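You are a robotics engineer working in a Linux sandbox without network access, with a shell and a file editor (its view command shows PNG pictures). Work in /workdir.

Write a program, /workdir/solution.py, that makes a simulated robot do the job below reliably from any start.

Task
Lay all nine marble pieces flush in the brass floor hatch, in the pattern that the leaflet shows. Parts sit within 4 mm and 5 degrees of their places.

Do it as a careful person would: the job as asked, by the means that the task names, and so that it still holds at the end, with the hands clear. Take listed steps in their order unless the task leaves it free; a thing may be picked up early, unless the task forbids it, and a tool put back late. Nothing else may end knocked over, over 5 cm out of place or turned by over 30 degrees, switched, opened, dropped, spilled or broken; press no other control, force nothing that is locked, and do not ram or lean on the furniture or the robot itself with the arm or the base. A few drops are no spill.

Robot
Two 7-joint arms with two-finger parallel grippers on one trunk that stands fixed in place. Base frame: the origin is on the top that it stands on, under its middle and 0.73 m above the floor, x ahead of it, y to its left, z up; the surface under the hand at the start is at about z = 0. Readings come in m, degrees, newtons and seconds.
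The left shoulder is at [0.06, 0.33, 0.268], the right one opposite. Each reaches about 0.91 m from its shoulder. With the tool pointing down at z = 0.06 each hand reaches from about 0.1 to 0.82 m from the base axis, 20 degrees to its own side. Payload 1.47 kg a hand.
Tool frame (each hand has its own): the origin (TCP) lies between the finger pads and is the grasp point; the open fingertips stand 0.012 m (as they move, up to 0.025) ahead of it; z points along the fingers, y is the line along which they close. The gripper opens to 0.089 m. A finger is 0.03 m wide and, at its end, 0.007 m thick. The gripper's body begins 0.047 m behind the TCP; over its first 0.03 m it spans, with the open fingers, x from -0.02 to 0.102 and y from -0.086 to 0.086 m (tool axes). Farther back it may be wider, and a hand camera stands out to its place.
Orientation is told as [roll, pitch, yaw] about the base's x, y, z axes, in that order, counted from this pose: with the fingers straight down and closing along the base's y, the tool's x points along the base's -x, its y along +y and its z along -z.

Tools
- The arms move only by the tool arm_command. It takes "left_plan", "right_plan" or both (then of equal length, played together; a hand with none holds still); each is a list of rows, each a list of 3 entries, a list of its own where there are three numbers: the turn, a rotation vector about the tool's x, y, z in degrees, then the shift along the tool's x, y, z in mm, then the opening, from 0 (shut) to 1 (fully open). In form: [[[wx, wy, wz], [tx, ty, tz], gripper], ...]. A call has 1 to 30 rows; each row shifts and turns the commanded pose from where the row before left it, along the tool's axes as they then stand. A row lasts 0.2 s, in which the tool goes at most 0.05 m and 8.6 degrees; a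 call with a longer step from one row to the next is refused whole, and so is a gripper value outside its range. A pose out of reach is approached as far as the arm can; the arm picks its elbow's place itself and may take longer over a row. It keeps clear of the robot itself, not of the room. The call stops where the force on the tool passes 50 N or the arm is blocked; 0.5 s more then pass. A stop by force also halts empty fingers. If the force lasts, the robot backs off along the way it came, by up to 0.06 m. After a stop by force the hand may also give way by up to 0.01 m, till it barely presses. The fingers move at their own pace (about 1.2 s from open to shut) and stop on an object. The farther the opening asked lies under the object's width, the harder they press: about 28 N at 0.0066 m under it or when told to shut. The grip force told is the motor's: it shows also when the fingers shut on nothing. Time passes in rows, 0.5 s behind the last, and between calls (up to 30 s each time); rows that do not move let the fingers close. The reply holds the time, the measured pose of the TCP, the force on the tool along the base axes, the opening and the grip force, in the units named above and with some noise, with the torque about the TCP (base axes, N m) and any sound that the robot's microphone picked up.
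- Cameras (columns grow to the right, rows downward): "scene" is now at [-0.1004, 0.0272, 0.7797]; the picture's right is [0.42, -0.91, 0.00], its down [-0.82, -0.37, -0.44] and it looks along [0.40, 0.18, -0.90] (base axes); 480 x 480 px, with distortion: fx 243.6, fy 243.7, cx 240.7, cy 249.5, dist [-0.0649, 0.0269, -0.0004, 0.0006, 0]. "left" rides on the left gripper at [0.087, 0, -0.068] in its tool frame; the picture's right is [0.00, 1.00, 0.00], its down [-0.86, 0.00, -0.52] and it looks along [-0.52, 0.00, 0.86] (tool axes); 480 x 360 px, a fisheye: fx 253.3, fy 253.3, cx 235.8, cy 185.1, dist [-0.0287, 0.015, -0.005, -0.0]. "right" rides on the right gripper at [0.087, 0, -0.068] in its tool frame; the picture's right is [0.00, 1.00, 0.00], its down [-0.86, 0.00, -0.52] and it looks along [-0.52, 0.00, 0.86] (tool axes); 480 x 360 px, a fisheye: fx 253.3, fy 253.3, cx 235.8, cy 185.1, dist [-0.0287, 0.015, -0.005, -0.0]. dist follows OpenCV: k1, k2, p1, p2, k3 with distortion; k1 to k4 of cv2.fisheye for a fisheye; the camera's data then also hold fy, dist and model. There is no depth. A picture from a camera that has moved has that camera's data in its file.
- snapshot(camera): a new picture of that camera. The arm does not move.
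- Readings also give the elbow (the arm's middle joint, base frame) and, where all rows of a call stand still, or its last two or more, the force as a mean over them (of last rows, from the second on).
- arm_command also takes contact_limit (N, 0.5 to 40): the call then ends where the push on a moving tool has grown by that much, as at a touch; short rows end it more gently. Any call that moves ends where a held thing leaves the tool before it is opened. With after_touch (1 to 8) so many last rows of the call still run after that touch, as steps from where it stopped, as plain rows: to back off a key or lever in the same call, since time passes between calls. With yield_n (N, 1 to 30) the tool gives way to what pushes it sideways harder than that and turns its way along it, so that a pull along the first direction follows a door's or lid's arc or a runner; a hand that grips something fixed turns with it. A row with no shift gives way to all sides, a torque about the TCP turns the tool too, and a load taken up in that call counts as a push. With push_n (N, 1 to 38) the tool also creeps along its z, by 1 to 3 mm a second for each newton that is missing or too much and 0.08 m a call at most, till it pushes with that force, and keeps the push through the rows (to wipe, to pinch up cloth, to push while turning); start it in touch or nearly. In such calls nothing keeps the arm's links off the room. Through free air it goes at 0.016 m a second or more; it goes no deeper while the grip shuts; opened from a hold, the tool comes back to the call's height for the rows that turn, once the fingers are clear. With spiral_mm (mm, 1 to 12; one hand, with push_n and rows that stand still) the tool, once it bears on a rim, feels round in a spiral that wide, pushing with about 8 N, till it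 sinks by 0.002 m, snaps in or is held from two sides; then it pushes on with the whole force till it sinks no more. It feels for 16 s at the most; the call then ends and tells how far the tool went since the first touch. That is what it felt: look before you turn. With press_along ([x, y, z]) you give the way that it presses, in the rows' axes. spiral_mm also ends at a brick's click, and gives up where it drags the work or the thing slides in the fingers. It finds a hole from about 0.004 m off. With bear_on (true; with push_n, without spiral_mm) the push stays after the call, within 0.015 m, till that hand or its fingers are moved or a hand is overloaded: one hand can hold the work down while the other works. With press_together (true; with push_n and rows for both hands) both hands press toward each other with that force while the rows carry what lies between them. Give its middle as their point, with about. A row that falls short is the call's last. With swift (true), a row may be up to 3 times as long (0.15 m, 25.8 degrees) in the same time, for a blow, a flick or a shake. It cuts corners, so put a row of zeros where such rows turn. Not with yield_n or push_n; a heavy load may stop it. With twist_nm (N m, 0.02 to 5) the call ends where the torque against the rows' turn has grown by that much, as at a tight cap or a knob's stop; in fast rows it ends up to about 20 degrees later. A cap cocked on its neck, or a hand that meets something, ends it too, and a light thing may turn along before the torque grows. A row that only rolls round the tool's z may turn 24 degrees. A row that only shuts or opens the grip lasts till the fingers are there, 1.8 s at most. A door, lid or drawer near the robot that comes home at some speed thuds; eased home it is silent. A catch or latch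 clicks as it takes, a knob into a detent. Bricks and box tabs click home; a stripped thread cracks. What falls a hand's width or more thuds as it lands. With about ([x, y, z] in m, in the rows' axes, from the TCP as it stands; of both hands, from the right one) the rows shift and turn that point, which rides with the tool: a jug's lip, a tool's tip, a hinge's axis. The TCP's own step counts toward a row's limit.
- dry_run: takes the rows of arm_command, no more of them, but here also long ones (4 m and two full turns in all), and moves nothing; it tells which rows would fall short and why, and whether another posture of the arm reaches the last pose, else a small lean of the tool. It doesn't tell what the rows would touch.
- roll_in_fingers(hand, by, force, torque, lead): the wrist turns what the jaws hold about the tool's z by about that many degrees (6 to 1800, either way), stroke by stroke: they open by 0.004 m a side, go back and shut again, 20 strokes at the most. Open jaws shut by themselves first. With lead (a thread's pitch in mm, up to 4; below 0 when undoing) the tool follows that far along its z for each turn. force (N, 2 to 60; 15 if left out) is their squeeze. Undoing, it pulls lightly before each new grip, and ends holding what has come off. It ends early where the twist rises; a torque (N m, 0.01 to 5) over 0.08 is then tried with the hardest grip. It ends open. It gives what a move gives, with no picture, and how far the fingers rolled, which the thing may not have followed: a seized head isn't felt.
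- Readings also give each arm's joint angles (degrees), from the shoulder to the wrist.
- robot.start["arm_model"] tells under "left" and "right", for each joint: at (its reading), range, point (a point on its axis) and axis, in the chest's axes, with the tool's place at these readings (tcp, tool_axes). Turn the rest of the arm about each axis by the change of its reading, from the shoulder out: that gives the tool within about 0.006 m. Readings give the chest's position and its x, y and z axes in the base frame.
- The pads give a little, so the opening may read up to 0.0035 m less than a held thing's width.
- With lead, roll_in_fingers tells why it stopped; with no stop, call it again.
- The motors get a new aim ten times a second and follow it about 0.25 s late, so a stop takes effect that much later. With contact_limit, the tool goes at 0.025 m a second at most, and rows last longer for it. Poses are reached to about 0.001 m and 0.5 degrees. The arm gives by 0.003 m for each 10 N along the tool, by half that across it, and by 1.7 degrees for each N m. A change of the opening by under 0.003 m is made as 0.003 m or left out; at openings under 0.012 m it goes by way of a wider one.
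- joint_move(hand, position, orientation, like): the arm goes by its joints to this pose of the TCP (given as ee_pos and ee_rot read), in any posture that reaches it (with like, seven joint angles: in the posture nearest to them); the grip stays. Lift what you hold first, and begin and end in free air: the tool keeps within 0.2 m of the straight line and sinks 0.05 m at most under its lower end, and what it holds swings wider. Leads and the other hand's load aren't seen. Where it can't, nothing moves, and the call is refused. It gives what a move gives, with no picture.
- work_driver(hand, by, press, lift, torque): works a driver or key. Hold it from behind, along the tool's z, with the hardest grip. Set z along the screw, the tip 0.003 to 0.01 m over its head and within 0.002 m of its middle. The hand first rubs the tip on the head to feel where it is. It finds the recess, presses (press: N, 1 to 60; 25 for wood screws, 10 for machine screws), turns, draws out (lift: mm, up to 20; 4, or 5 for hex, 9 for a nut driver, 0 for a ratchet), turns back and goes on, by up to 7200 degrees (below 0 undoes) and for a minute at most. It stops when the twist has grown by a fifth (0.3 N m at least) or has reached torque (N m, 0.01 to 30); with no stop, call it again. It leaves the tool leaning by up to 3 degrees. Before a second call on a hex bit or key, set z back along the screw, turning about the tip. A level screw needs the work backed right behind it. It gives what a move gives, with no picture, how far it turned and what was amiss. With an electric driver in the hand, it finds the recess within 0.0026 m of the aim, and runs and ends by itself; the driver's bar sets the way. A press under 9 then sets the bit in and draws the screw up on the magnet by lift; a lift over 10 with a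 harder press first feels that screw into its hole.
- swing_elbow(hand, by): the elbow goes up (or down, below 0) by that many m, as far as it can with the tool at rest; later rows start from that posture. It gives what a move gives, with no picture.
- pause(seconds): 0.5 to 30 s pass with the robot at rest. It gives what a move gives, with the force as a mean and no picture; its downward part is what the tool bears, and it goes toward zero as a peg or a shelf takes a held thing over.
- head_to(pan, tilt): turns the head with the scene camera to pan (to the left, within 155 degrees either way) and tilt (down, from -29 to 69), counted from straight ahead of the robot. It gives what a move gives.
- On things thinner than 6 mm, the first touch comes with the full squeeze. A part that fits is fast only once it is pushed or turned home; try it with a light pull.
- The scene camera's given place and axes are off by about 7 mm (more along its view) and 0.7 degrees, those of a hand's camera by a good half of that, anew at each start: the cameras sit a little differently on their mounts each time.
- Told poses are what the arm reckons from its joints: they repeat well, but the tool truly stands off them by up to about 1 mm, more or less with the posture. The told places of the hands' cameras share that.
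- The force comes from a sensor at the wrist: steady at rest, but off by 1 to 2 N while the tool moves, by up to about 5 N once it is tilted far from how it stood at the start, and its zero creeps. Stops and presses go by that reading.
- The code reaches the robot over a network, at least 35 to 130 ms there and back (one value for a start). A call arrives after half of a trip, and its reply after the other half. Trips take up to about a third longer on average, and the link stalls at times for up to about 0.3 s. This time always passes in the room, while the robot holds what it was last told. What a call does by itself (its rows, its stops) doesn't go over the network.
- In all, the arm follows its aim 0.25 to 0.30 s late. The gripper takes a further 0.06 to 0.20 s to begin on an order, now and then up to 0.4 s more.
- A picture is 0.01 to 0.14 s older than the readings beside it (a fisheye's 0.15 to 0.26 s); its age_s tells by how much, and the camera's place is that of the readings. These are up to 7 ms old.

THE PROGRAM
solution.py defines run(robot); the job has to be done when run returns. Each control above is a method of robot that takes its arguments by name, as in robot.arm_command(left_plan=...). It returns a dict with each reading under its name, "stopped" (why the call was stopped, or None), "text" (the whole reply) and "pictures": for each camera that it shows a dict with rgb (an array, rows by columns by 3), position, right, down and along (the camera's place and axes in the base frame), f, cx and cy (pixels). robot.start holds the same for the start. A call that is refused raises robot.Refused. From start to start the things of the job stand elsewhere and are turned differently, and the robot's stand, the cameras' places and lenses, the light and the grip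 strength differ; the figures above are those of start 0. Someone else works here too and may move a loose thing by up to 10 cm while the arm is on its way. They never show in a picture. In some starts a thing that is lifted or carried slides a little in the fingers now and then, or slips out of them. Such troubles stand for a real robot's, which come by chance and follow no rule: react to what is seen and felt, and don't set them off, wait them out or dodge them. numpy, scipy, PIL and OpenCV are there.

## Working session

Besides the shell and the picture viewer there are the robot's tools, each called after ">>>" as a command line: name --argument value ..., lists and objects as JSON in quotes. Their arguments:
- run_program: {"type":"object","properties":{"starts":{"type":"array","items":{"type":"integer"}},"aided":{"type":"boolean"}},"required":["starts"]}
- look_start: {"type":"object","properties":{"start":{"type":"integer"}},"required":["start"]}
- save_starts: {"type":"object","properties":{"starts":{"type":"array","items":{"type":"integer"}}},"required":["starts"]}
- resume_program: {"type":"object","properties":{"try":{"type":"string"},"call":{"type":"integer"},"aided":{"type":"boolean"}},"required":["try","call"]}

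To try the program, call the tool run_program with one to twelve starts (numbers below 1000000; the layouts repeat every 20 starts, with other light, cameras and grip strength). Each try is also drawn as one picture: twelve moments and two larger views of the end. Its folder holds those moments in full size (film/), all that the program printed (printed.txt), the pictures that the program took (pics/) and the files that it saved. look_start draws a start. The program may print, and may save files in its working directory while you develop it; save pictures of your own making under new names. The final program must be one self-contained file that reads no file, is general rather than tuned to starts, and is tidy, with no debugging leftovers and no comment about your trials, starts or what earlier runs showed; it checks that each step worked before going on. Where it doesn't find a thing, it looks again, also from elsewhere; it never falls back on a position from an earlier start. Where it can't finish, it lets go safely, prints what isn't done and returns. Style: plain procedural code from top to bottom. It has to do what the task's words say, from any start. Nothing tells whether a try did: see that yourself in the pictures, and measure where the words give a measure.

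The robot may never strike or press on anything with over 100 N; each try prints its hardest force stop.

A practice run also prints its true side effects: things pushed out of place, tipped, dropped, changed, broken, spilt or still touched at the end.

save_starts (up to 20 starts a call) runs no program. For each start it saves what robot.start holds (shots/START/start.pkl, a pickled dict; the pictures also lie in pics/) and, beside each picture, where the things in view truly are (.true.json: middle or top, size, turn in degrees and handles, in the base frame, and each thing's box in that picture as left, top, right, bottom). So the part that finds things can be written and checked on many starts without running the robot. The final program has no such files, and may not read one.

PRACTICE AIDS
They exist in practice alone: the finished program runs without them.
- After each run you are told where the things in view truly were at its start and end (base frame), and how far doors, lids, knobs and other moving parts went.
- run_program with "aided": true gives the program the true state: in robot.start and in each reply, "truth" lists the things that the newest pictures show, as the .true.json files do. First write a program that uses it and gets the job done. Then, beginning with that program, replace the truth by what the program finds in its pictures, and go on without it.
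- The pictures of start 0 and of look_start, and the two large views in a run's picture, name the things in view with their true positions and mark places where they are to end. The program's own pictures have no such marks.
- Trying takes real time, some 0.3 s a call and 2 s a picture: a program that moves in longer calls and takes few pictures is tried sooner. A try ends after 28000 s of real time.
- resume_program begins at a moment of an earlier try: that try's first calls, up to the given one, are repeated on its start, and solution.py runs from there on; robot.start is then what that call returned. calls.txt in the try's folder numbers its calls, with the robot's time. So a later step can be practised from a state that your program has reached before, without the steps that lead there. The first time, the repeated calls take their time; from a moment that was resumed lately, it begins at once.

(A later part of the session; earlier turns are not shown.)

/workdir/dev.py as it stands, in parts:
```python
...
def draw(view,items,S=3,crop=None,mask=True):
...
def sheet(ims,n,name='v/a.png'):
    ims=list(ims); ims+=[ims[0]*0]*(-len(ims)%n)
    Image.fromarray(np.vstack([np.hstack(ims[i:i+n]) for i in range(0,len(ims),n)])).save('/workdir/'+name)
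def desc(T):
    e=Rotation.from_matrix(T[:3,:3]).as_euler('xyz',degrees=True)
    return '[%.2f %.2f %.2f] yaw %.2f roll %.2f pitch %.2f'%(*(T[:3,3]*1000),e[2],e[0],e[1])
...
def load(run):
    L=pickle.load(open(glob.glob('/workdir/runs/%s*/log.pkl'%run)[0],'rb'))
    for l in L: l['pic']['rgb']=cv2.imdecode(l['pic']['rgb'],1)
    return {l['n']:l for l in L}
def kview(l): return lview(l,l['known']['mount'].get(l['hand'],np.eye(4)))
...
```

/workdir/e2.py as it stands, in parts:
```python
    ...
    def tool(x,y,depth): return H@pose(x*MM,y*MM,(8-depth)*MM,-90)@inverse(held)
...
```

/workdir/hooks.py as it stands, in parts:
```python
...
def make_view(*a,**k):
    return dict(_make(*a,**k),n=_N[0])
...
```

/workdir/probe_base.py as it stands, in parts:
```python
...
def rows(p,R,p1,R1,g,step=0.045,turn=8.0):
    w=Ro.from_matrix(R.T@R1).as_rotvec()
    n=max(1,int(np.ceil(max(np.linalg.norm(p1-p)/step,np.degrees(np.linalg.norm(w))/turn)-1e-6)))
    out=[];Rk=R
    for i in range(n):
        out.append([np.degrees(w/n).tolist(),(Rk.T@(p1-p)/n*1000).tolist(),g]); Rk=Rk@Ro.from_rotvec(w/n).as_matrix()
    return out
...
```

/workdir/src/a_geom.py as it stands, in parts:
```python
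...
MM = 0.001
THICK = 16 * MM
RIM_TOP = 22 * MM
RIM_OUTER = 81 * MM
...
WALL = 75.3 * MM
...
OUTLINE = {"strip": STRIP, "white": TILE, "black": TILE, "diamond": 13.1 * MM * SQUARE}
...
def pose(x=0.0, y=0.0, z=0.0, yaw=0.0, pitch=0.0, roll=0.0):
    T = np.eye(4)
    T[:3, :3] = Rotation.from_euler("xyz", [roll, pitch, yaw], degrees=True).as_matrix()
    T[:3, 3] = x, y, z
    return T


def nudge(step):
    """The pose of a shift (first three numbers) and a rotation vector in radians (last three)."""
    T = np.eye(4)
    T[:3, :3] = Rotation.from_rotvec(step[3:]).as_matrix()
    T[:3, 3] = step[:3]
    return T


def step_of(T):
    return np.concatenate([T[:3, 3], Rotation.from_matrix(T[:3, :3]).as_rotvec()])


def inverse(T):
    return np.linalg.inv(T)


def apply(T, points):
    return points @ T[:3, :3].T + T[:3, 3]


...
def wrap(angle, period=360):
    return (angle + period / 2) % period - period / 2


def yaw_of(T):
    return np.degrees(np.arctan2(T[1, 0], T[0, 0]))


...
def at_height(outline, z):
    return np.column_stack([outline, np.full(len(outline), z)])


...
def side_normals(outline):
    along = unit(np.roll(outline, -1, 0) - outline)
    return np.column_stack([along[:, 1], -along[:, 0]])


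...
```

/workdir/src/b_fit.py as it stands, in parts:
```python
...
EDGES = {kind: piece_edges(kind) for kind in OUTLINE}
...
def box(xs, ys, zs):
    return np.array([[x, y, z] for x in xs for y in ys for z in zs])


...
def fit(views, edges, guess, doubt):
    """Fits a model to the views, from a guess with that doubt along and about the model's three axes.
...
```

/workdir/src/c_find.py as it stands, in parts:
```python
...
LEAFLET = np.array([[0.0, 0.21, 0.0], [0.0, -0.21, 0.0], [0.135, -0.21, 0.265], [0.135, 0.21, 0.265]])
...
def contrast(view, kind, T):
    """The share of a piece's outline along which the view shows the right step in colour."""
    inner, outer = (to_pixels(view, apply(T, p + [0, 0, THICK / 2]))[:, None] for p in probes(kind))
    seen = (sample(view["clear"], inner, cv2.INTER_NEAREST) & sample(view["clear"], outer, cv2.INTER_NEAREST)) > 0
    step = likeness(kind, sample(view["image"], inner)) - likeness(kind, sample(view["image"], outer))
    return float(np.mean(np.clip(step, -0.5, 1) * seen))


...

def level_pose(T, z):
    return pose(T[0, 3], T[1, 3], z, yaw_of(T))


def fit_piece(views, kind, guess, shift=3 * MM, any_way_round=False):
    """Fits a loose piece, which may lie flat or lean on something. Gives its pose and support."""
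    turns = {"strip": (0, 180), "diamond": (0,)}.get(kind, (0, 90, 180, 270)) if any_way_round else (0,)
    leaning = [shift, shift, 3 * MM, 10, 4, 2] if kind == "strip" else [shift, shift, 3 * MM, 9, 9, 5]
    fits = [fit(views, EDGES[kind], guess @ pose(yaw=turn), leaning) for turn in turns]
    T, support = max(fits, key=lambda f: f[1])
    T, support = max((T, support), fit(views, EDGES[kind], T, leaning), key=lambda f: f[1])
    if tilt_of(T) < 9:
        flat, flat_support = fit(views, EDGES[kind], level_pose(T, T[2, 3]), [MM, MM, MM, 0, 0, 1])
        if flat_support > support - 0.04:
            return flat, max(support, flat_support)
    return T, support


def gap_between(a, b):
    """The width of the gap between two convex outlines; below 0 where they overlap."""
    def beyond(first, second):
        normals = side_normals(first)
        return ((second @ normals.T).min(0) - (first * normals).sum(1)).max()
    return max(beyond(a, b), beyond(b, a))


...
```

```bash
cd /workdir && W=170 ./p 011 2 | awk '/^#229/,/^#244/' ; W=170 ./p 011 2 | awk '/^#296 work_on/,0' | grep -v 'follow_hatch\|sight_laid' | head -75; W=250 ./p 011 3 | sed -n 8,22p
```

```text
#229 sight_held (view229, white, [-1.9 -0.3 27.2|y0.0 r0.0 p-1.7]) -> [-1.9 -0.4 27.0|y-0.0 r0.1 p-2.0] 
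#229 follow_hatch (view229) -> True [333.3 165.1 22.2|y-9.1]
      w [-23.5 24.4 40.2|y90.0 r-0.1 p1.5] [0.0, -0.1, -1.2, 0.01, 0.0, 0.02]
      w [-23.5 24.4 40.2|y90.0 r-0.1 p1.5] [0.0, -0.1, -1.2, 0.01, 0.0, 0.02]
      w [-24.5 24.1 38.9|y90.0 r0.1 p2.2] [-0.1, 0.2, -1.3, -0.03, -0.02, 0.02]
      w [-24.6 24.2 37.4|y90.0 r0.2 p2.2] [0.1, 0.4, -1.2, -0.07, 0.02, 0.01]
      w [-24.5 24.2 35.8|y90.0 r0.1 p2.2] [0.2, 0.3, -1.0, -0.05, 0.02, 0.01]
      w [-24.7 24.3 33.9|y90.0 r0.1 p2.2] [-0.1, 0.4, -1.3, -0.06, -0.02, 0.01]
      w [-24.7 24.2 32.0|y90.0 r0.2 p2.2] [-0.2, 0.4, -1.4, -0.07, -0.03, 0.01]
      w [-24.4 24.4 30.2|y90.0 r0.2 p2.2] [-0.1, 0.1, -1.5, -0.02, -0.01, 0.02]
      w [-24.7 25.4 27.5|y90.0 r0.1 p2.2] [0.2, 0.4, -1.3, -0.05, -0.06, 0.03]
      w [-24.6 25.1 26.0|y90.0 r0.1 p2.2] [-0.5, 0.3, -1.3, -0.05, -0.09, 0.02]
      w [-24.6 25.1 26.0|y90.0 r0.2 p2.2] [-0.5, 0.2, -1.4, -0.03, -0.08, 0.02]
      w [-24.6 25.1 26.0|y90.0 r0.1 p2.2] [-0.5, 0.2, -1.3, -0.04, -0.08, 0.02]
      w [-24.6 25.1 26.0|y90.0 r0.2 p2.2] [-0.5, 0.2, -1.4, -0.04, -0.07, 0.02]
      w [-24.6 25.1 26.0|y90.0 r0.1 p2.2] [-0.5, 0.2, -1.5, -0.04, -0.09, 0.02]
      w [-24.6 25.1 26.0|y90.0 r0.1 p2.2] [-0.6, 0.2, -1.4, -0.03, -0.09, 0.02]
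#244 seat (left, white, [312.5 192.5 46.8|y80.9 r0.1 p2.0]) -> True [312.9 193.8 48.2|y80.9 r0.2 p2.2]
#296 work_on ((4)) -> None ====================
#299 sight_piece ((view299), 1) -> True ([282.2 -135.5 13.2|y160.9], 0.8303)
#301 sight_piece ((view299, view301), 1) -> True ([282.9 -135.0 15.1|y161.1], 0.7456)
#303 sight_piece ((view299, view301, view303), 1) -> True ([282.7 -135.2 15.3|y160.9], 0.7233)
#305 creep (left, ([282.7 -135.2 39.1|y160.9])) -> True [282.3 -134.6 40.0|y160.9] w0.0596
#307 pick (left, 1, [0.0 0.0 23.9|y0.0]) -> [0.5 0.0 24.8|y0.0] 
#307 entry_pose (7) -> ([-25.5 -25.2 -8.0|y180.0], -0.0005916) 
   #310 TRUTH [('black', (0.306, 0.145, 0.052), 171.0, 0)]
#310 sight_held (view310, black, [0.5 0.0 24.8|y0.0]) -> [0.3 0.0 25.2|y-0.1 r-0.0 p0.5] 
   #312 TRUTH [('black', (0.306, 0.144, 0.036), 171.0, 0)]
#312 sight_held (view312, black, [0.3 0.0 25.2|y-0.1 r-0.0 p0.5]) -> [-0.1 0.0 24.9|y-0.1 r-0.0 p0.5] 
      w [-24.8 -25.1 37.5|y179.7 r0.1 p-0.2] [0.0, 0.0, -1.7, 0.0, -0.01, 0.02]
      w [-24.8 -25.1 37.5|y179.7 r0.1 p-0.2] [0.0, 0.0, -1.7, 0.0, -0.01, 0.02]
      w [-25.0 -24.8 35.3|y179.7 r0.1 p-0.2] [0.2, -0.3, -1.4, 0.04, 0.02, 0.01]
      w [-24.9 -24.6 32.6|y179.7 r0.1 p-0.2] [-0.3, -0.2, -1.5, 0.02, -0.04, 0.02]
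      w [-25.1 -25.5 31.7|y179.8 r0.1 p0.0] [0.2, 0.5, 2.3, 0.04, -0.17, 0.03]
      w [-24.8 -25.4 31.6|y179.7 r0.1 p0.1] [-2.9, 0.8, 8.0, 0.02, -0.19, 0.03]
      w [-24.8 -25.6 31.6|y179.8 r0.1 p0.2] [-0.9, 1.3, 7.3, 0.04, -0.22, 0.04]
      w [-24.7 -25.7 31.5|y179.8 r0.1 p0.2] [-0.9, 1.0, 7.1, 0.02, -0.23, 0.03]
      w [-24.7 -25.7 31.3|y179.8 r0.3 p0.0] [0.6, 1.5, 12.8, -0.04, -0.23, 0.0]
      w [-27.5 -25.6 25.5|y-179.9 r-0.2 p-0.8] [-0.6, -2.2, 9.0, -0.07, -0.24, -0.04]
      w [-27.2 -25.6 22.8|y-179.9 r0.0 p-0.7] [-1.5, 1.8, 15.0, -0.24, -0.22, -0.02]
      w [-27.3 -25.6 22.8|y-179.9 r0.0 p-0.6] [1.3, 0.1, 12.5, -0.19, -0.25, -0.04]
#323 seat (left, black, [304.9 143.5 46.5|y170.9 r-0.0 p-0.5]) -> True [302.7 143.4 45.1|y171.1 r0.0 p-0.6]
   #329 arm_command left [0.3004, 0.1457, 0.0583] w 0.0 F [0.2, -0.1, -0.4] TOUCH
#329 creep (left, ([300.4 145.8 43.2|y171.0])) -> False [300.4 145.7 58.3|y171.1 r-0.3 p-0.4] w0.0000
#330 press_home (left) -> False 
#330 lay (left, black, [0.5 0.0 24.8|y0.0], 7) -> None ([23.5 -23.8 -8.0|y-90.0])
#330 work_on ((6, 7)) -> None ====================
   #333 TRUTH [('white', (0.312, 0.193, 0.014), 81.0, 0), ('strip', (0.271, 0.176, 0.014), -99.0, 0), ('black', (0.306, 0.143, 0.022), 172.0, 20), ('white', (0.354, 0.138
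#333 sight_piece ((view333), 0) -> False ([124.3 -147.1 3.9|y-73.8], 0.8512)
#333 pick (left, 0, [0.0 0.0 23.9|y90.0]) -> None 
#333 work_on ((6, 7)) -> None ====================
#336 sight_piece ((view336), 0) -> False ([125.9 -147.9 4.4|y-76.1 r15.5 p-2.5], 0.7577)
#336 pick (left, 0, [0.0 0.0 23.9|y90.0]) -> None 
#336 work_on ((6, 7)) -> None ====================
   #337 dry left hand would fall short: row 2, 3, 4, 5, 6, 7, 8, 9 (row 2: the arm would meet the other arm; short by 0.004 m and 20.0 degrees; another posture of the arm
   #338 dry left hand would fall short: row 11, 12, 13, 14 (row 11: the arm would meet the robot's body; short by 0.007 m and 1.0 degrees; another posture of the arm reac
   #339 dry left hand would fall short: row 11, 12, 13, 14 (row 11: the arm would meet the robot's body; short by 0.007 m and 1.0 degrees; another posture of the arm reac
   #340 dry left hand would fall short: row 10, 11, 12, 13 (row 10: the arm would meet the other arm; short by 0.017 m and 2.0 degrees; another posture of the arm reaches
   #341 dry left hand would fall short: row 14, 15, 16 (row 14: the arm would meet the other arm; short by 0.024 m and 1.0 degrees; another posture of the arm reaches the
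   #342 dry left hand would fall short: row 3, 4, 5, 6, 7, 8, 9, 10, 11 (row 3: the arm would meet the other arm; short by 0.005 m and 27.0 degrees; another posture of th
   #343 dry left hand would fall short: row 12, 13, 14, 15, 16 (row 12: the arm would meet the other arm; short by 0.004 m and 0.0 degrees; another posture of the arm rea
   #344 dry left hand would fall short: row 12, 13, 14, 15, 16 (row 12: the arm would meet the other arm; short by 0.006 m and 0.0 degrees; another posture of the arm rea
   #345 dry left hand would fall short: row 11, 12, 13, 14, 15 (row 11: the arm would meet the other arm; short by 0.014 m and 1.0 degrees; another posture of the arm rea
   #346 dry left hand would fall short: row 15, 16, 17, 18 (row 15: the arm would meet the other arm; short by 0.024 m and 1.0 degrees; another posture of the arm reaches
   #347 dry left hand would fall short: row 1, 2, 3, 4, 5, 6, 7, 8, 9, 10, 11, 12, 13, 14, 15 (row 1: the arm would meet the other arm; short by 0.007 m and 0.0 degrees; 
   #348 dry left hand would fall short: row 1, 2, 3, 4, 5, 6, 7, 8, 9, 10, 11, 12, 13, 14, 15, 16, 17, 18, 19, 20 (row 1: the arm would meet the other arm; short by 0.007
   #349 dry left hand would fall short: row 1, 2, 3, 4, 5, 6, 7, 8, 9, 10, 11, 12, 13, 14, 15, 16, 17, 18, 19, 20 (row 1: the arm would meet the other arm; short by 0.007
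   #350 dry left hand would fall short: row 1, 2, 3, 4, 5, 6, 7, 8, 9, 10, 11, 12, 13, 14, 15, 16, 17, 18, 19 (row 1: the arm would meet the other arm; short by 0.007 m a
   #351 dry left hand would fall short: row 1, 2, 3, 4, 5, 6, 7, 8, 9, 10, 11, 12, 13, 14, 15, 16, 17, 18, 19, 20, 21, 22 (row 1: the arm would meet the other arm; short 
   #352 dry left hand would fall short: row 2, 3, 4, 5, 6, 7, 8, 9 (row 2: the arm would meet the other arm; short by 0.004 m and 20.0 degrees; another posture of the arm
   #353 dry left hand would fall short: row 11, 12, 13, 14 (row 11: the arm would meet the robot's body; short by 0.007 m and 1.0 degrees; another posture of the arm reac
   #354 dry left hand would fall short: row 11, 12, 13, 14 (row 11: the arm would meet the robot's body; short by 0.007 m and 1.0 degrees; another posture of the arm reac
   #355 dry left hand would fall short: row 10, 11, 12, 13 (row 10: the arm would meet the other arm; short by 0.017 m and 2.0 degrees; another posture of the arm reaches
   #356 dry left hand would fall short: row 14, 15, 16 (row 14: the arm would meet the other arm; short by 0.024 m and 1.0 degrees; another posture of the arm reaches the
   #357 dry left hand would fall short: row 3, 4, 5, 6, 7, 8, 9, 10, 11 (row 3: the arm would meet the other arm; short by 0.005 m and 27.0 degrees; another posture of th
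   #358 dry left hand would fall short: row 12, 13, 14, 15, 16 (row 12: the arm would meet the other arm; short by 0.004 m and 0.0 degrees; another posture of the arm rea
   #359 dry left hand would fall short: row 12, 13, 14, 15, 16 (row 12: the arm would meet the other arm; short by 0.006 m and 0.0 degrees; another posture of the arm rea
   #360 dry left hand would fall short: row 11, 12, 13, 14, 15 (row 11: the arm would meet the other arm; short by 0.014 m and 1.0 degrees; another posture of the arm rea
   #361 dry left hand would fall short: row 15, 16, 17, 18 (row 15: the arm would meet the other arm; short by 0.024 m and 1.0 degrees; another posture of the arm reaches
   #362 dry left hand would fall short: row 1, 2, 3, 4, 5, 6, 7, 8, 9, 10, 11, 12, 13, 14, 15 (row 1: the arm would meet the other arm; short by 0.007 m and 0.0 degrees; 
   #363 dry left hand would fall short: row 1, 2, 3, 4, 5, 6, 7, 8, 9, 10, 11, 12, 13, 14, 15, 16, 17, 18, 19, 20 (row 1: the arm would meet the other arm; short by 0.007
   #364 dry left hand would fall short: row 1, 2, 3, 4, 5, 6, 7, 8, 9, 10, 11, 12, 13, 14, 15, 16, 17, 18, 19, 20 (row 1: the arm would meet the other arm; short by 0.007
   #365 dry left hand would fall short: row 1, 2, 3, 4, 5, 6, 7, 8, 9, 10, 11, 12, 13, 14, 15, 16, 17, 18, 19 (row 1: the arm would meet the other arm; short by 0.007 m a
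   #366 dry left hand would fall short: row 1, 2, 3, 4, 5, 6, 7, 8, 9, 10, 11, 12, 13, 14, 15, 16, 17, 18, 19, 20, 21, 22 (row 1: the arm would meet the other arm; short 
   #367 dry left hand would fall short: row 1, 2, 3 (row 1: the arm would meet the other arm; short by 0.033 m and 15.0 degrees; another posture of the arm reaches the la
   #368 dry left hand would fall short: row 6, 7, 8, 9 (row 6: the arm would meet the other arm; short by 0.006 m and 0.0 degrees; another posture of the arm reaches the 
   #369 dry left hand would fall short: row 6, 7, 8, 9 (row 6: the arm would meet the other arm; short by 0.007 m and 1.0 degrees; another posture of the arm reaches the 
   #370 dry left hand would fall short: row 5, 6, 7, 8 (row 5: the arm would meet the other arm; short by 0.015 m and 1.0 degrees; another posture of the arm reaches the 
   #371 dry left hand would fall short: row 9, 10, 11 (row 9: the arm would meet the other arm; short by 0.024 m and 1.0 degrees; another posture of the arm reaches the l
   #372 dry left hand would fall short: row 2, 3, 4, 5 (row 2: the arm would meet the other arm; short by 0.034 m and 15.0 degrees; another posture of the arm reaches the
   #373 dry left hand would fall short: row 7, 8, 9, 10, 11 (row 7: the arm would meet the other arm; short by 0.004 m and 0.0 degrees; another posture of the arm reaches
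   #374 dry left hand would fall short: row 7, 8, 9, 10, 11 (row 7: the arm would meet the other arm; short by 0.004 m and 0.0 degrees; another posture of the arm reaches
   #375 dry left hand would fall short: row 6, 7, 8, 9, 10 (row 6: the arm would meet the other arm; short by 0.014 m and 1.0 degrees; another posture of the arm reaches 
#33 follow_hatch (view33) -> True [341.1 179.5 20.2|y4.5]
#42 calibrate (left) -> True ({left:[0.5 0.2 6.1|y0.1 r-0.2 p0.2], right:[0.2 -4.1 -7.1|y-0.2 r-0.1 p-0.6]}, [338.9 179.3 22.0|y4.4], [498.0 172.0 0.0|y6.0])
#51 note_pieces ((view45, view48, view51)) -> None ((white, [282.4 40.0 15.1|y-142.3 r-1.8 p0.5]), (white, [413.9 -5.1 12.8|y93.6 r14.1 p-0.8]), (black, [346.7 -156.0 14.3|y17.9]), (black, [134.0 -138.3 7.5|y48.7]), (diamond, [304.9 -56.0 15.5|y0.5])
#51 survey (left) -> None 
#54 sight_piece ((view54), 7) -> False ([286.5 381.3 15.4|y-90.0 r-2.7 p-0.5], 0.6766)
#54 pick (left, 7, [0.0 0.0 25.9|y0.0]) -> None 
#54 work_on ((0, 1)) -> None ====================
#57 sight_piece ((view57), 7) -> False ([286.8 380.4 15.2|y90.2], 0.9704)
#57 pick (left, 7, [0.0 0.0 25.9|y0.0]) -> None 
#57 work_on ((0, 1)) -> None ====================
#60 sight_piece ((view60), 7) -> True ([286.3 380.6 15.8|y90.1 r1.3 p-0.1], 0.9652)
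#62 sight_piece ((view60, view62), 7) -> True ([286.3 380.9 15.6|y90.1 r0.8 p0.0], 0.8459)
#64 sight_piece ((view60, view62, view64), 7) -> True ([286.4 380.7 15.5|y90.0], 0.8584)
#66 creep (left, ([286.4 380.7 41.4|y90.0])) -> True [286.5 380.6 41.3|y90.1 r0.0 p-0.3] w0.0340
#68 pick (left, 7, [0.0 0.0 25.9|y0.0]) -> [0.1 0.0 25.8|y0.0 r0.0 p0.3] 
```

```bash
cd /workdir && W=170 ./p 011 2 | awk '/^#85 work_on/,/^#96/'; python3 - <<'E'
from dev import *
L=load('011_start2')
ims=[]
for n in (88,90,92):
    v=kview(L[n]); T=pose(0.3430,0.380,0.016,-90)
    T,s=fit([v],EDGES['strip'],T,[3*MM,3*MM,MM,0,0,1]); print(n,desc(T),s)
    ims.append(draw(v,[(EDGES['strip'],T)],2.5,300,False))
for n in (333,336):
    v=kview(L[n]); T=pose(0.125,-0.147,0.008,-74)
    T,s=fit([v],EDGES['black'],T,[3*MM,3*MM,MM,0,0,1]); print(n,desc(T),s,contrast(v,'black',T))
    ims.append(draw(v,[(EDGES['black'],T)],2.5,300,False))
L=load('011_start3'); v=kview(L[54]); T=pose(0.287,0.380,0.016,90); T,s=fit([v],EDGES['strip'],T,[3*MM,3*MM,MM,0,0,1]); print(desc(T),s,contrast(v,'strip',T)); ims.append(draw(v,[(EDGES['strip'],T)],2.5,300,False))
sheet(ims,3)
E
```

```text
#85 work_on ((0, 1)) -> None ====================
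#88 sight_piece ((view88), 6) -> True ([344.5 380.6 17.2|y-90.3 r4.5 p-0.0], 0.8467)
#90 sight_piece ((view88, view90), 6) -> True ([344.0 380.3 16.7|y-90.1], 0.7644)
#92 sight_piece ((view88, view90, view92), 6) -> True ([342.8 380.0 15.7|y-90.1 r-6.4 p0.2], 0.7835)
#94 creep (left, ([345.7 379.9 41.5|y-90.1 r-6.4 p0.2])) -> True [345.4 379.8 41.7|y-90.0 r-6.1 p0.3] w0.0340
#96 pick (left, 6, [0.0 0.0 25.9|y0.0]) -> [0.1 0.0 26.0|y0.0 r0.0 p-0.1] 
88 [343.78 380.45 17.17] yaw -90.34 roll 0.00 pitch -0.00 0.6837351016435459
90 [344.00 380.22 16.58] yaw -89.93 roll -0.00 pitch -0.00 0.7977768882808552
92 [343.55 380.12 16.35] yaw -90.15 roll -0.00 pitch 0.00 0.8587497013381173
333 [124.18 -147.80 6.38] yaw -73.75 roll -0.00 pitch 0.00 0.8042199196727703 1.0
336 [125.22 -147.86 7.10] yaw -74.25 roll -0.00 pitch -0.00 0.7504230326043383 0.765499472618103
[287.02 380.47 16.17] yaw 89.91 roll 0.00 pitch 0.00 0.6945566210306018 0.9655172228813171
```

View /workdir/v/a.png

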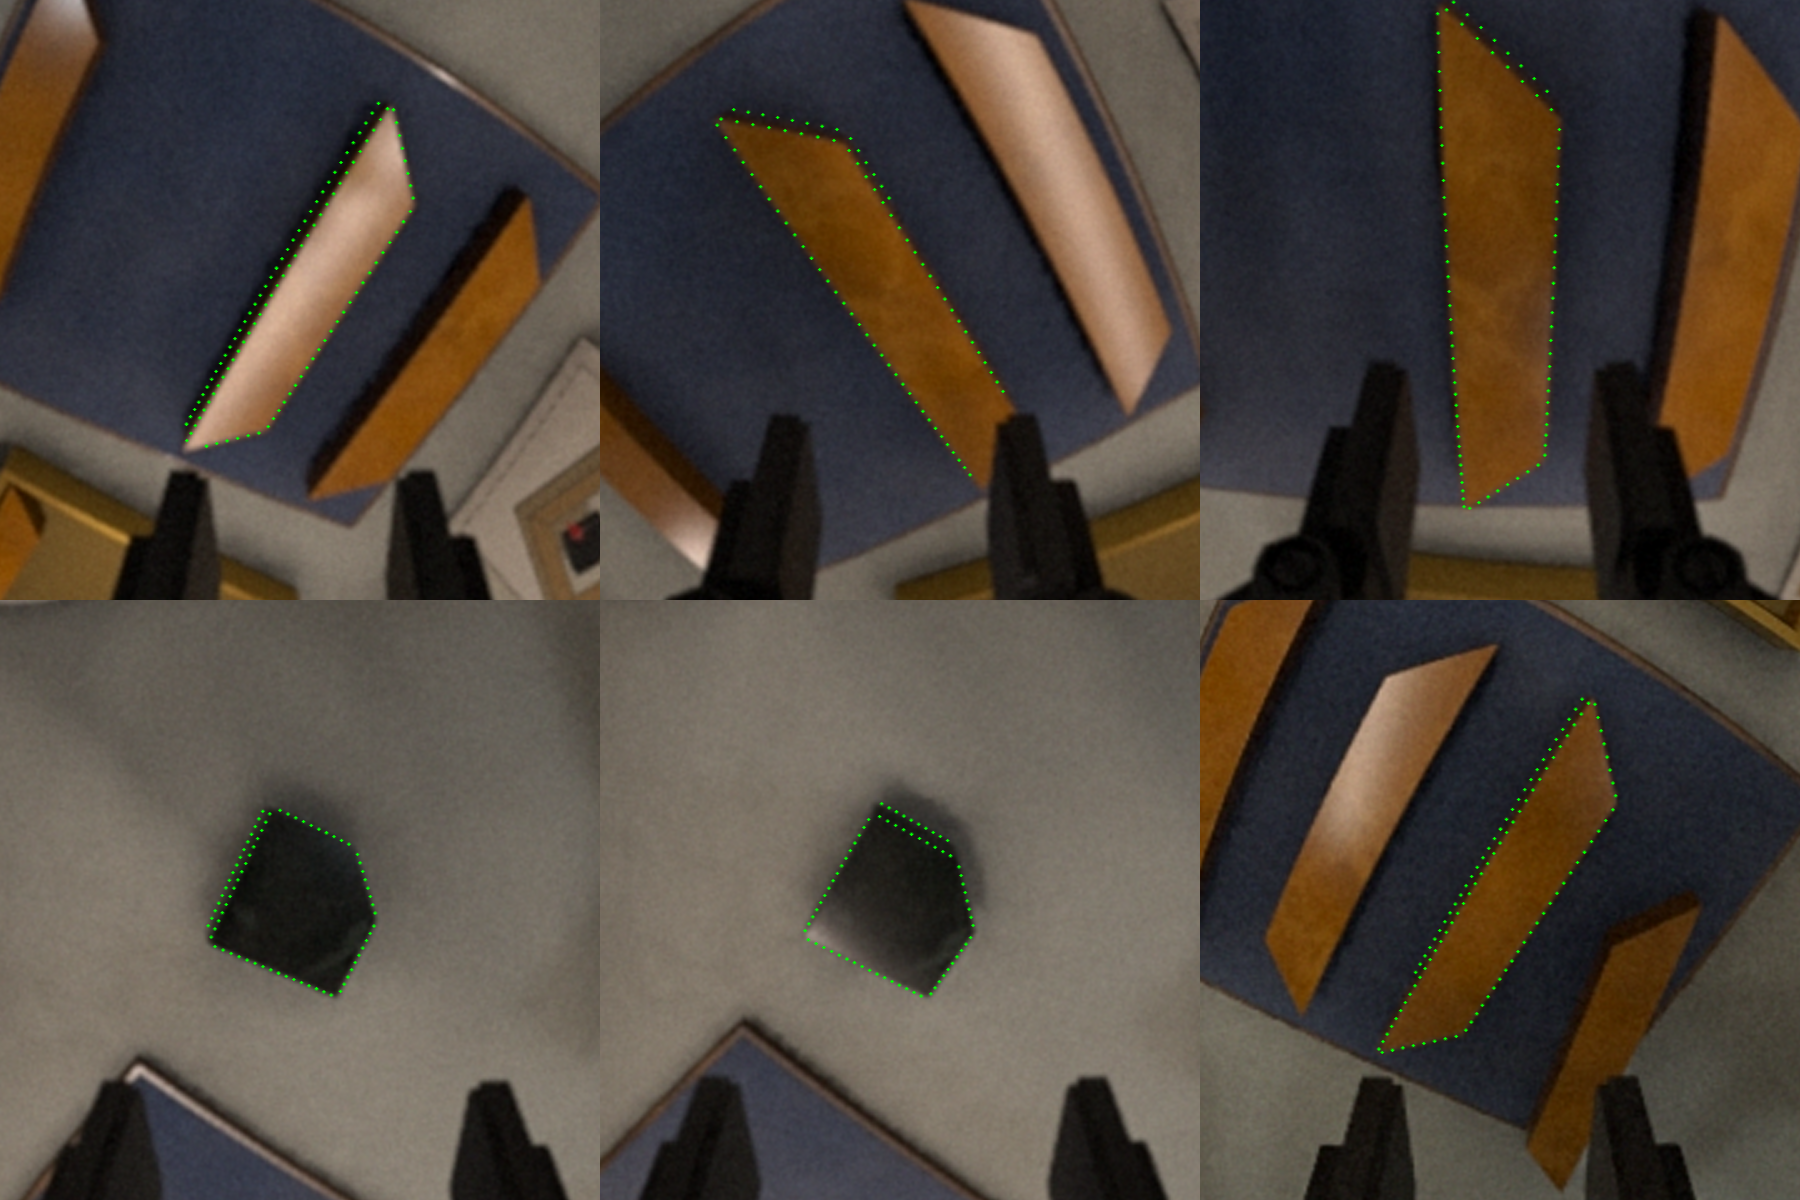

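```bash
cd /workdir && git init -q 2>/dev/null; git add src *.py *.sh p >/dev/null 2>&1; git -c user.name=a -c user.email=a@b commit -qm wip; python3 - <<'E'
p='src/c_find.py'; s=open(p).read()
a=s.index('def fit_piece'); b=s.index('def gap_between')
s=s[:a]+'''def fit_piece(views, kind, guess, shift=3 * MM, any_way_round=False):
    """Fits a loose piece, which may lie flat or lean on something. Gives its pose and support."""
    turns = {"strip": (0, 180), "diamond": (0,)}.get(kind, (0, 90, 180, 270)) if any_way_round else (0,)
    doubt = [shift, shift, 3 * MM, 10, 4, 2] if kind == "strip" else [shift, shift, 3 * MM, 9, 9, 5]
    first = max((fit(views, EDGES[kind], guess @ pose(yaw=turn), doubt) for turn in turns), key=support_of)
    leaning, support = max(first, fit(views, EDGES[kind], first[0], doubt), key=support_of)
    flat = fit(views, EDGES[kind], level_pose(leaning, leaning[2, 3]), [1.5 * MM, 1.5 * MM, 3 * MM, 0, 0, 1.5])
    # What leans stands on the table or higher, and rises by at least the thickness of a board.
    underside = apply(leaning, at_height(OUTLINE[kind], -THICK / 2))[:, 2]
    if np.ptp(underside) > 6 * MM and underside.min() > -3 * MM and support > support_of(flat) + 0.04:
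        return leaning, support
    return flat


'''+s[b:]
s=s.replace('def level_pose','''def support_of(fitted):
    return fitted[1]


def level_pose''')
open(p,'w').write(s)
E
cat > src/d_move.py <<'E'


# ---------------------------------------------------------------- moving the hands

SIDE = {"left": 1, "right": -1}
OTHER = {"left": "right", "right": "left"}
SHOULDER = {hand: np.array([0.06, 0.33 * side, 0.268]) for hand, side in SIDE.items()}
DOWN = np.diag([-1.0, 1.0, -1.0, 1.0])
FULL_OPENING = 89 * MM

# What the program knows: the last reading, each hand's opening and camera mount,
# the poses of the hatch and the leaflet, the loose pieces and the laid ones.
known = {}


def reading(hand, name):
    return known["reading"][hand + "_" + name]


def wrench(hand):
    return np.concatenate([reading(hand, "wrist_force"), reading(hand, "wrist_torque")])


def tool_pose(hand):
    roll, pitch, yaw = reading(hand, "ee_rot")
    return pose(*reading(hand, "ee_pos"), yaw, pitch, roll) @ DOWN


def upright(x, y, z, heading, lean=0.0):
    """A tool pose pointing down; with lean the camera's side rises."""
    return pose(x, y, z, heading, lean) @ DOWN


def heading_of(tool):
    return yaw_of(tool @ DOWN)


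def raised(T, by):
    return pose(z=by) @ T


def raised_to(T, height):
    return raised(T, max(0.0, height - T[2, 3]))


def backed_off(tool, by):
    return tool @ pose(z=-by)


def mismatch(a, b):
    """How far two poses are apart, with a turn counted at an arm of 0.1 m."""
    step = step_of(inverse(a) @ b)
    return np.linalg.norm(step[:3]) + 0.1 * np.linalg.norm(step[3:])


def bearing(hand, tool):
    x, y = tool[:2, 3] - SHOULDER[hand][:2]
    return np.degrees(np.arctan2(y, x))


def wrist_angle(hand, tool):
    """Where the wrist stands in its one turn of travel, from 0 to 360."""
    return (heading_of(tool) - bearing(hand, tool)) % 360


def interpolate(hand, waypoints, step=40 * MM, turn_step=8.0):
    """Poses from the tool through the waypoints, turning the way round that the wrist allows."""
    path = [tool_pose(hand)]
    wrist = 180 + SIDE[hand] * reading(hand, "joint angles")[6]
    wrist += wrap(wrist_angle(hand, path[0]) - wrist)
    for goal in waypoints:
        start = path[-1]
        turn = wrap(heading_of(goal) - heading_of(start))
        wrist += turn - wrap(bearing(hand, goal) - bearing(hand, start))
        detour = 360 * (int(wrist < -12) - int(wrist > 372)) * (mismatch(start, goal) > 40 * MM)
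        turn, wrist = turn + detour, wrist + detour
        lean = step_of(inverse(pose(yaw=turn) @ start) @ goal) * [0, 0, 0, 1, 1, 1]
        distance = np.linalg.norm(goal[:3, 3] - start[:3, 3])
        count = int(np.ceil(max(distance / step, (abs(turn) + np.degrees(np.linalg.norm(lean))) / turn_step) - 1e-6))
        for share in np.arange(1, count + 1) / max(count, 1):
            T = pose(yaw=turn * share) @ start @ nudge(lean * share)
            T[:3, 3] = start[:3, 3] + share * (goal[:3, 3] - start[:3, 3])
            path.append(T)
    return path


def rows_of(path, opening):
    steps = [step_of(inverse(a) @ b) for a, b in zip(path, path[1:])]
    grip = float(np.clip(opening / FULL_OPENING, 0, 1))
    return [[np.degrees(s[3:]).tolist(), (s[:3] / MM).tolist(), grip] for s in steps]


def move(robot, hand, waypoints, step=40 * MM, settle=0, **limits):
    """Moves through the waypoints and rests for settle rows. Tells whether the hand got there unhindered."""
    path = interpolate(hand, waypoints, step)
    path += [path[-1]] * settle
    for first in range(0, len(path) - 1, 30):
        part = path[first:first + 31]
        known["reading"] = robot.arm_command(**{hand + "_plan": rows_of(part, known["opening"][hand])}, **limits)
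        if known["reading"]["stopped"] or mismatch(part[-1], tool_pose(hand)) > 12 * MM:
            return False
    return True


def creep(robot, hand, waypoints, force=3.0, step=1.5 * MM):
    """Moves slowly and stops at a touch. Tells whether nothing was touched."""
    return move(robot, hand, waypoints, step, contact_limit=force)


def set_opening(robot, hand, opening):
    known["opening"][hand] = opening
    move(robot, hand, [], settle=1)


def in_reach(robot, hand, waypoints):
    path = interpolate(hand, waypoints, 80 * MM, 30.0)
    if len(path) > 31:
        path = interpolate(hand, waypoints, 300 * MM, 90.0)
    if len(path) < 2:
        return True
    try:
        return "fall short" not in robot.dry_run(**{hand + "_plan": rows_of(path, known["opening"][hand])})["text"]
    except robot.Refused:
        return False


def look(robot, hand):
    picture = robot.snapshot(camera=hand)["pictures"][hand]
    return make_view(picture, known["mount"][hand], tool_pose(hand), reading(hand, "gripper_width"))


def look_from_head(robot):
    return make_view(robot.snapshot(camera="scene")["pictures"]["scene"])


def park(robot, hand):
    """Takes the hand up and out to its own side, with the elbow upright."""
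    side = SIDE[hand]
    rest = upright(0.22, 0.58 * side, 0.34, 180 + 30 * side)
    if mismatch(tool_pose(hand), rest) < 10 * MM:
        return
    move(robot, hand, [raised_to(tool_pose(hand), 0.33)])
    like = [-side * bearing(hand, rest), -35, 0, 135, 0, 80, side * (wrist_angle(hand, rest) - 180)]
    try:
        known["reading"] = robot.joint_move(hand=hand, position=rest[:3, 3].tolist(),
                                            orientation=[0, 0, float(heading_of(rest))], like=[float(a) for a in like])
    except robot.Refused:
        move(robot, hand, [upright(0.33, 0.33 * side, 0.34, 90 * side), rest])


def take_turn(robot, hand):
    """Makes room for this hand, and brings it forward if it is parked."""
    park(robot, OTHER[hand])
    known["busy"] = hand
    _, y, z = tool_pose(hand)[:3, 3]
    if SIDE[hand] * y > 0.55 and z > 0.3:
        move(robot, hand, [upright(0.32, 0.3 * SIDE[hand], 0.3, 90 * SIDE[hand])])


# ---------------------------------------------------------------- keeping clear

def lattice(xs, ys, zs, spacing):
    return box(*(np.linspace(a, b, 2 + int(abs(b - a) / spacing)) for a, b in (xs, ys, zs)))


# The gripper's knuckles, its camera and the wrist, as points in the tool frame.
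HAND_BODY = np.vstack([lattice((-0.02, 0.02), (-0.086, 0.086), (-0.047, -0.11), 0.03),
                       lattice((0.02, 0.105), (-0.04, 0.04), (-0.047, -0.12), 0.03),
                       lattice((-0.045, 0.045), (-0.05, 0.05), (-0.11, -0.3), 0.05)])
CARRY_HEIGHT = 0.078


def distance_to(points, outline, T, bottom, top):
    """How far the points keep from a prism on the outline; below 0 where one is inside."""
    local = apply(inverse(T), points)
    normals = side_normals(outline)
    beside = (local[:, :2] @ normals.T - (outline * normals).sum(1)).max(1)
    return np.maximum(beside, np.maximum(bottom - local[:, 2], local[:, 2] - top)).min()


def room_by_leaflet(points):
    if known["leaflet"] is None:
        return 0.47 - points[:, 0].max()
    section = np.array([[0.0, 0.0], [0.193, 0.0], LEAFLET[2, ::2]])
    return distance_to(points, section, known["leaflet"] @ pose(roll=90), -0.21, 0.21)


def room_by_robot(hand, points):
    """How far the points keep from the arm's own foot, from the other arm and from the head's post."""
    columns = np.array([SHOULDER[hand][:2], SHOULDER[OTHER[hand]][:2], [0.0, 0.0]])
    return (np.linalg.norm(points[:, None, :2] - columns, axis=2) - [0.066, 0.1, 0.05]).min()


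def room_by_pieces(points, pieces):
    """How far the points keep from the pieces (kind, pose) and from the hatch's walls."""
    wall = np.array([[RIM_OUTER, RIM_OUTER], [WALL, RIM_OUTER], [WALL, -RIM_OUTER], [RIM_OUTER, -RIM_OUTER]])
    room = [distance_to(points, wall, known["hatch"] @ pose(yaw=yaw), -RIM_TOP, 0.0) for yaw in (0, 90, 180, 270)]
    return min(room + [distance_to(points, OUTLINE[kind], T, -THICK / 2, THICK / 2) for kind, T in pieces])


def room_in_reach(hand, tool):
    """How far the wrist keeps from the arm's folded and stretched limits."""
    wrist = tool[:3, 3] - 0.247 * tool[:3, 2] - SHOULDER[hand]
    span = np.hypot(np.hypot(*wrist[:2]) - 0.076, wrist[2])
    return min(span - 0.095, 0.645 - span)


def awkwardness(hand, tool):
    """Small for a tool pose with room to spare, more as it gets tight, infinite where it can't be."""
    body = apply(tool, HAND_BODY)
    leaflet, reach, columns = room_by_leaflet(body), room_in_reach(hand, tool), room_by_robot(hand, body)
    floor = body[:, 2].min() - 33 * MM
    if leaflet < 12 * MM or reach < 0 or columns < 0 or floor < 0:
        return np.inf
    wrist = abs(wrist_angle(hand, tool) - 180)
    shortfalls = [1 - leaflet / 0.06, 1 - reach / 0.04, 1 - columns / 0.04, 1 - floor / 0.025, (wrist - 155) / 40]
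    return sum(max(0.0, s) for s in shortfalls) + np.hypot(*(tool[:3, 3] - SHOULDER[hand])[:2])


def travel(robot, hand, goal, height=CARRY_HEIGHT, load=np.zeros((0, 3)), onward=()):
    """Goes to the goal by the first route, at that height or more, that is clear and in reach.

    The load is what the hand holds, as points in the tool frame; the onward poses have to be in reach too.
    """
    start, body = tool_pose(hand), np.vstack([HAND_BODY, load])
    ends = min(room_by_leaflet(apply(T, body)) for T in (start, goal))
    middle = (start[:3, 3] + goal[:3, 3]) / 2
    spots = [None, (0.3, start[1, 3]), (0.3, middle[1]), (0.26, middle[1]), (0.27, 0.05)]
    for level in (height, max(height, 0.15), 0.3):
        up, over = (raised_to(T, level) for T in (start, goal))
        for spot in spots:
            via = [] if spot is None else [upright(*spot, up[2, 3], heading_of(T)) for T in (start, goal)]
            route = [up] + via + [over, goal]
            room = min(room_by_leaflet(apply(T, body)) for T in interpolate(hand, route))
            if room > min(25 * MM, ends - 2 * MM) and in_reach(robot, hand, route + list(onward)):
                return move(robot, hand, route, settle=1)
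    return False
E
python3 - <<'E'
from dev import *
L=load('011_start2')
ims=[kview(L[n])['image'].astype(np.uint8) for n in sorted(L) if L[n]['tag']=='calibrate']
print([n for n in L if L[n]['tag']=='calibrate'])
sheet(ims,4)
E
```

```text
[9, 12, 15, 18, 33, 36, 39, 42]bash: git: command not found
```

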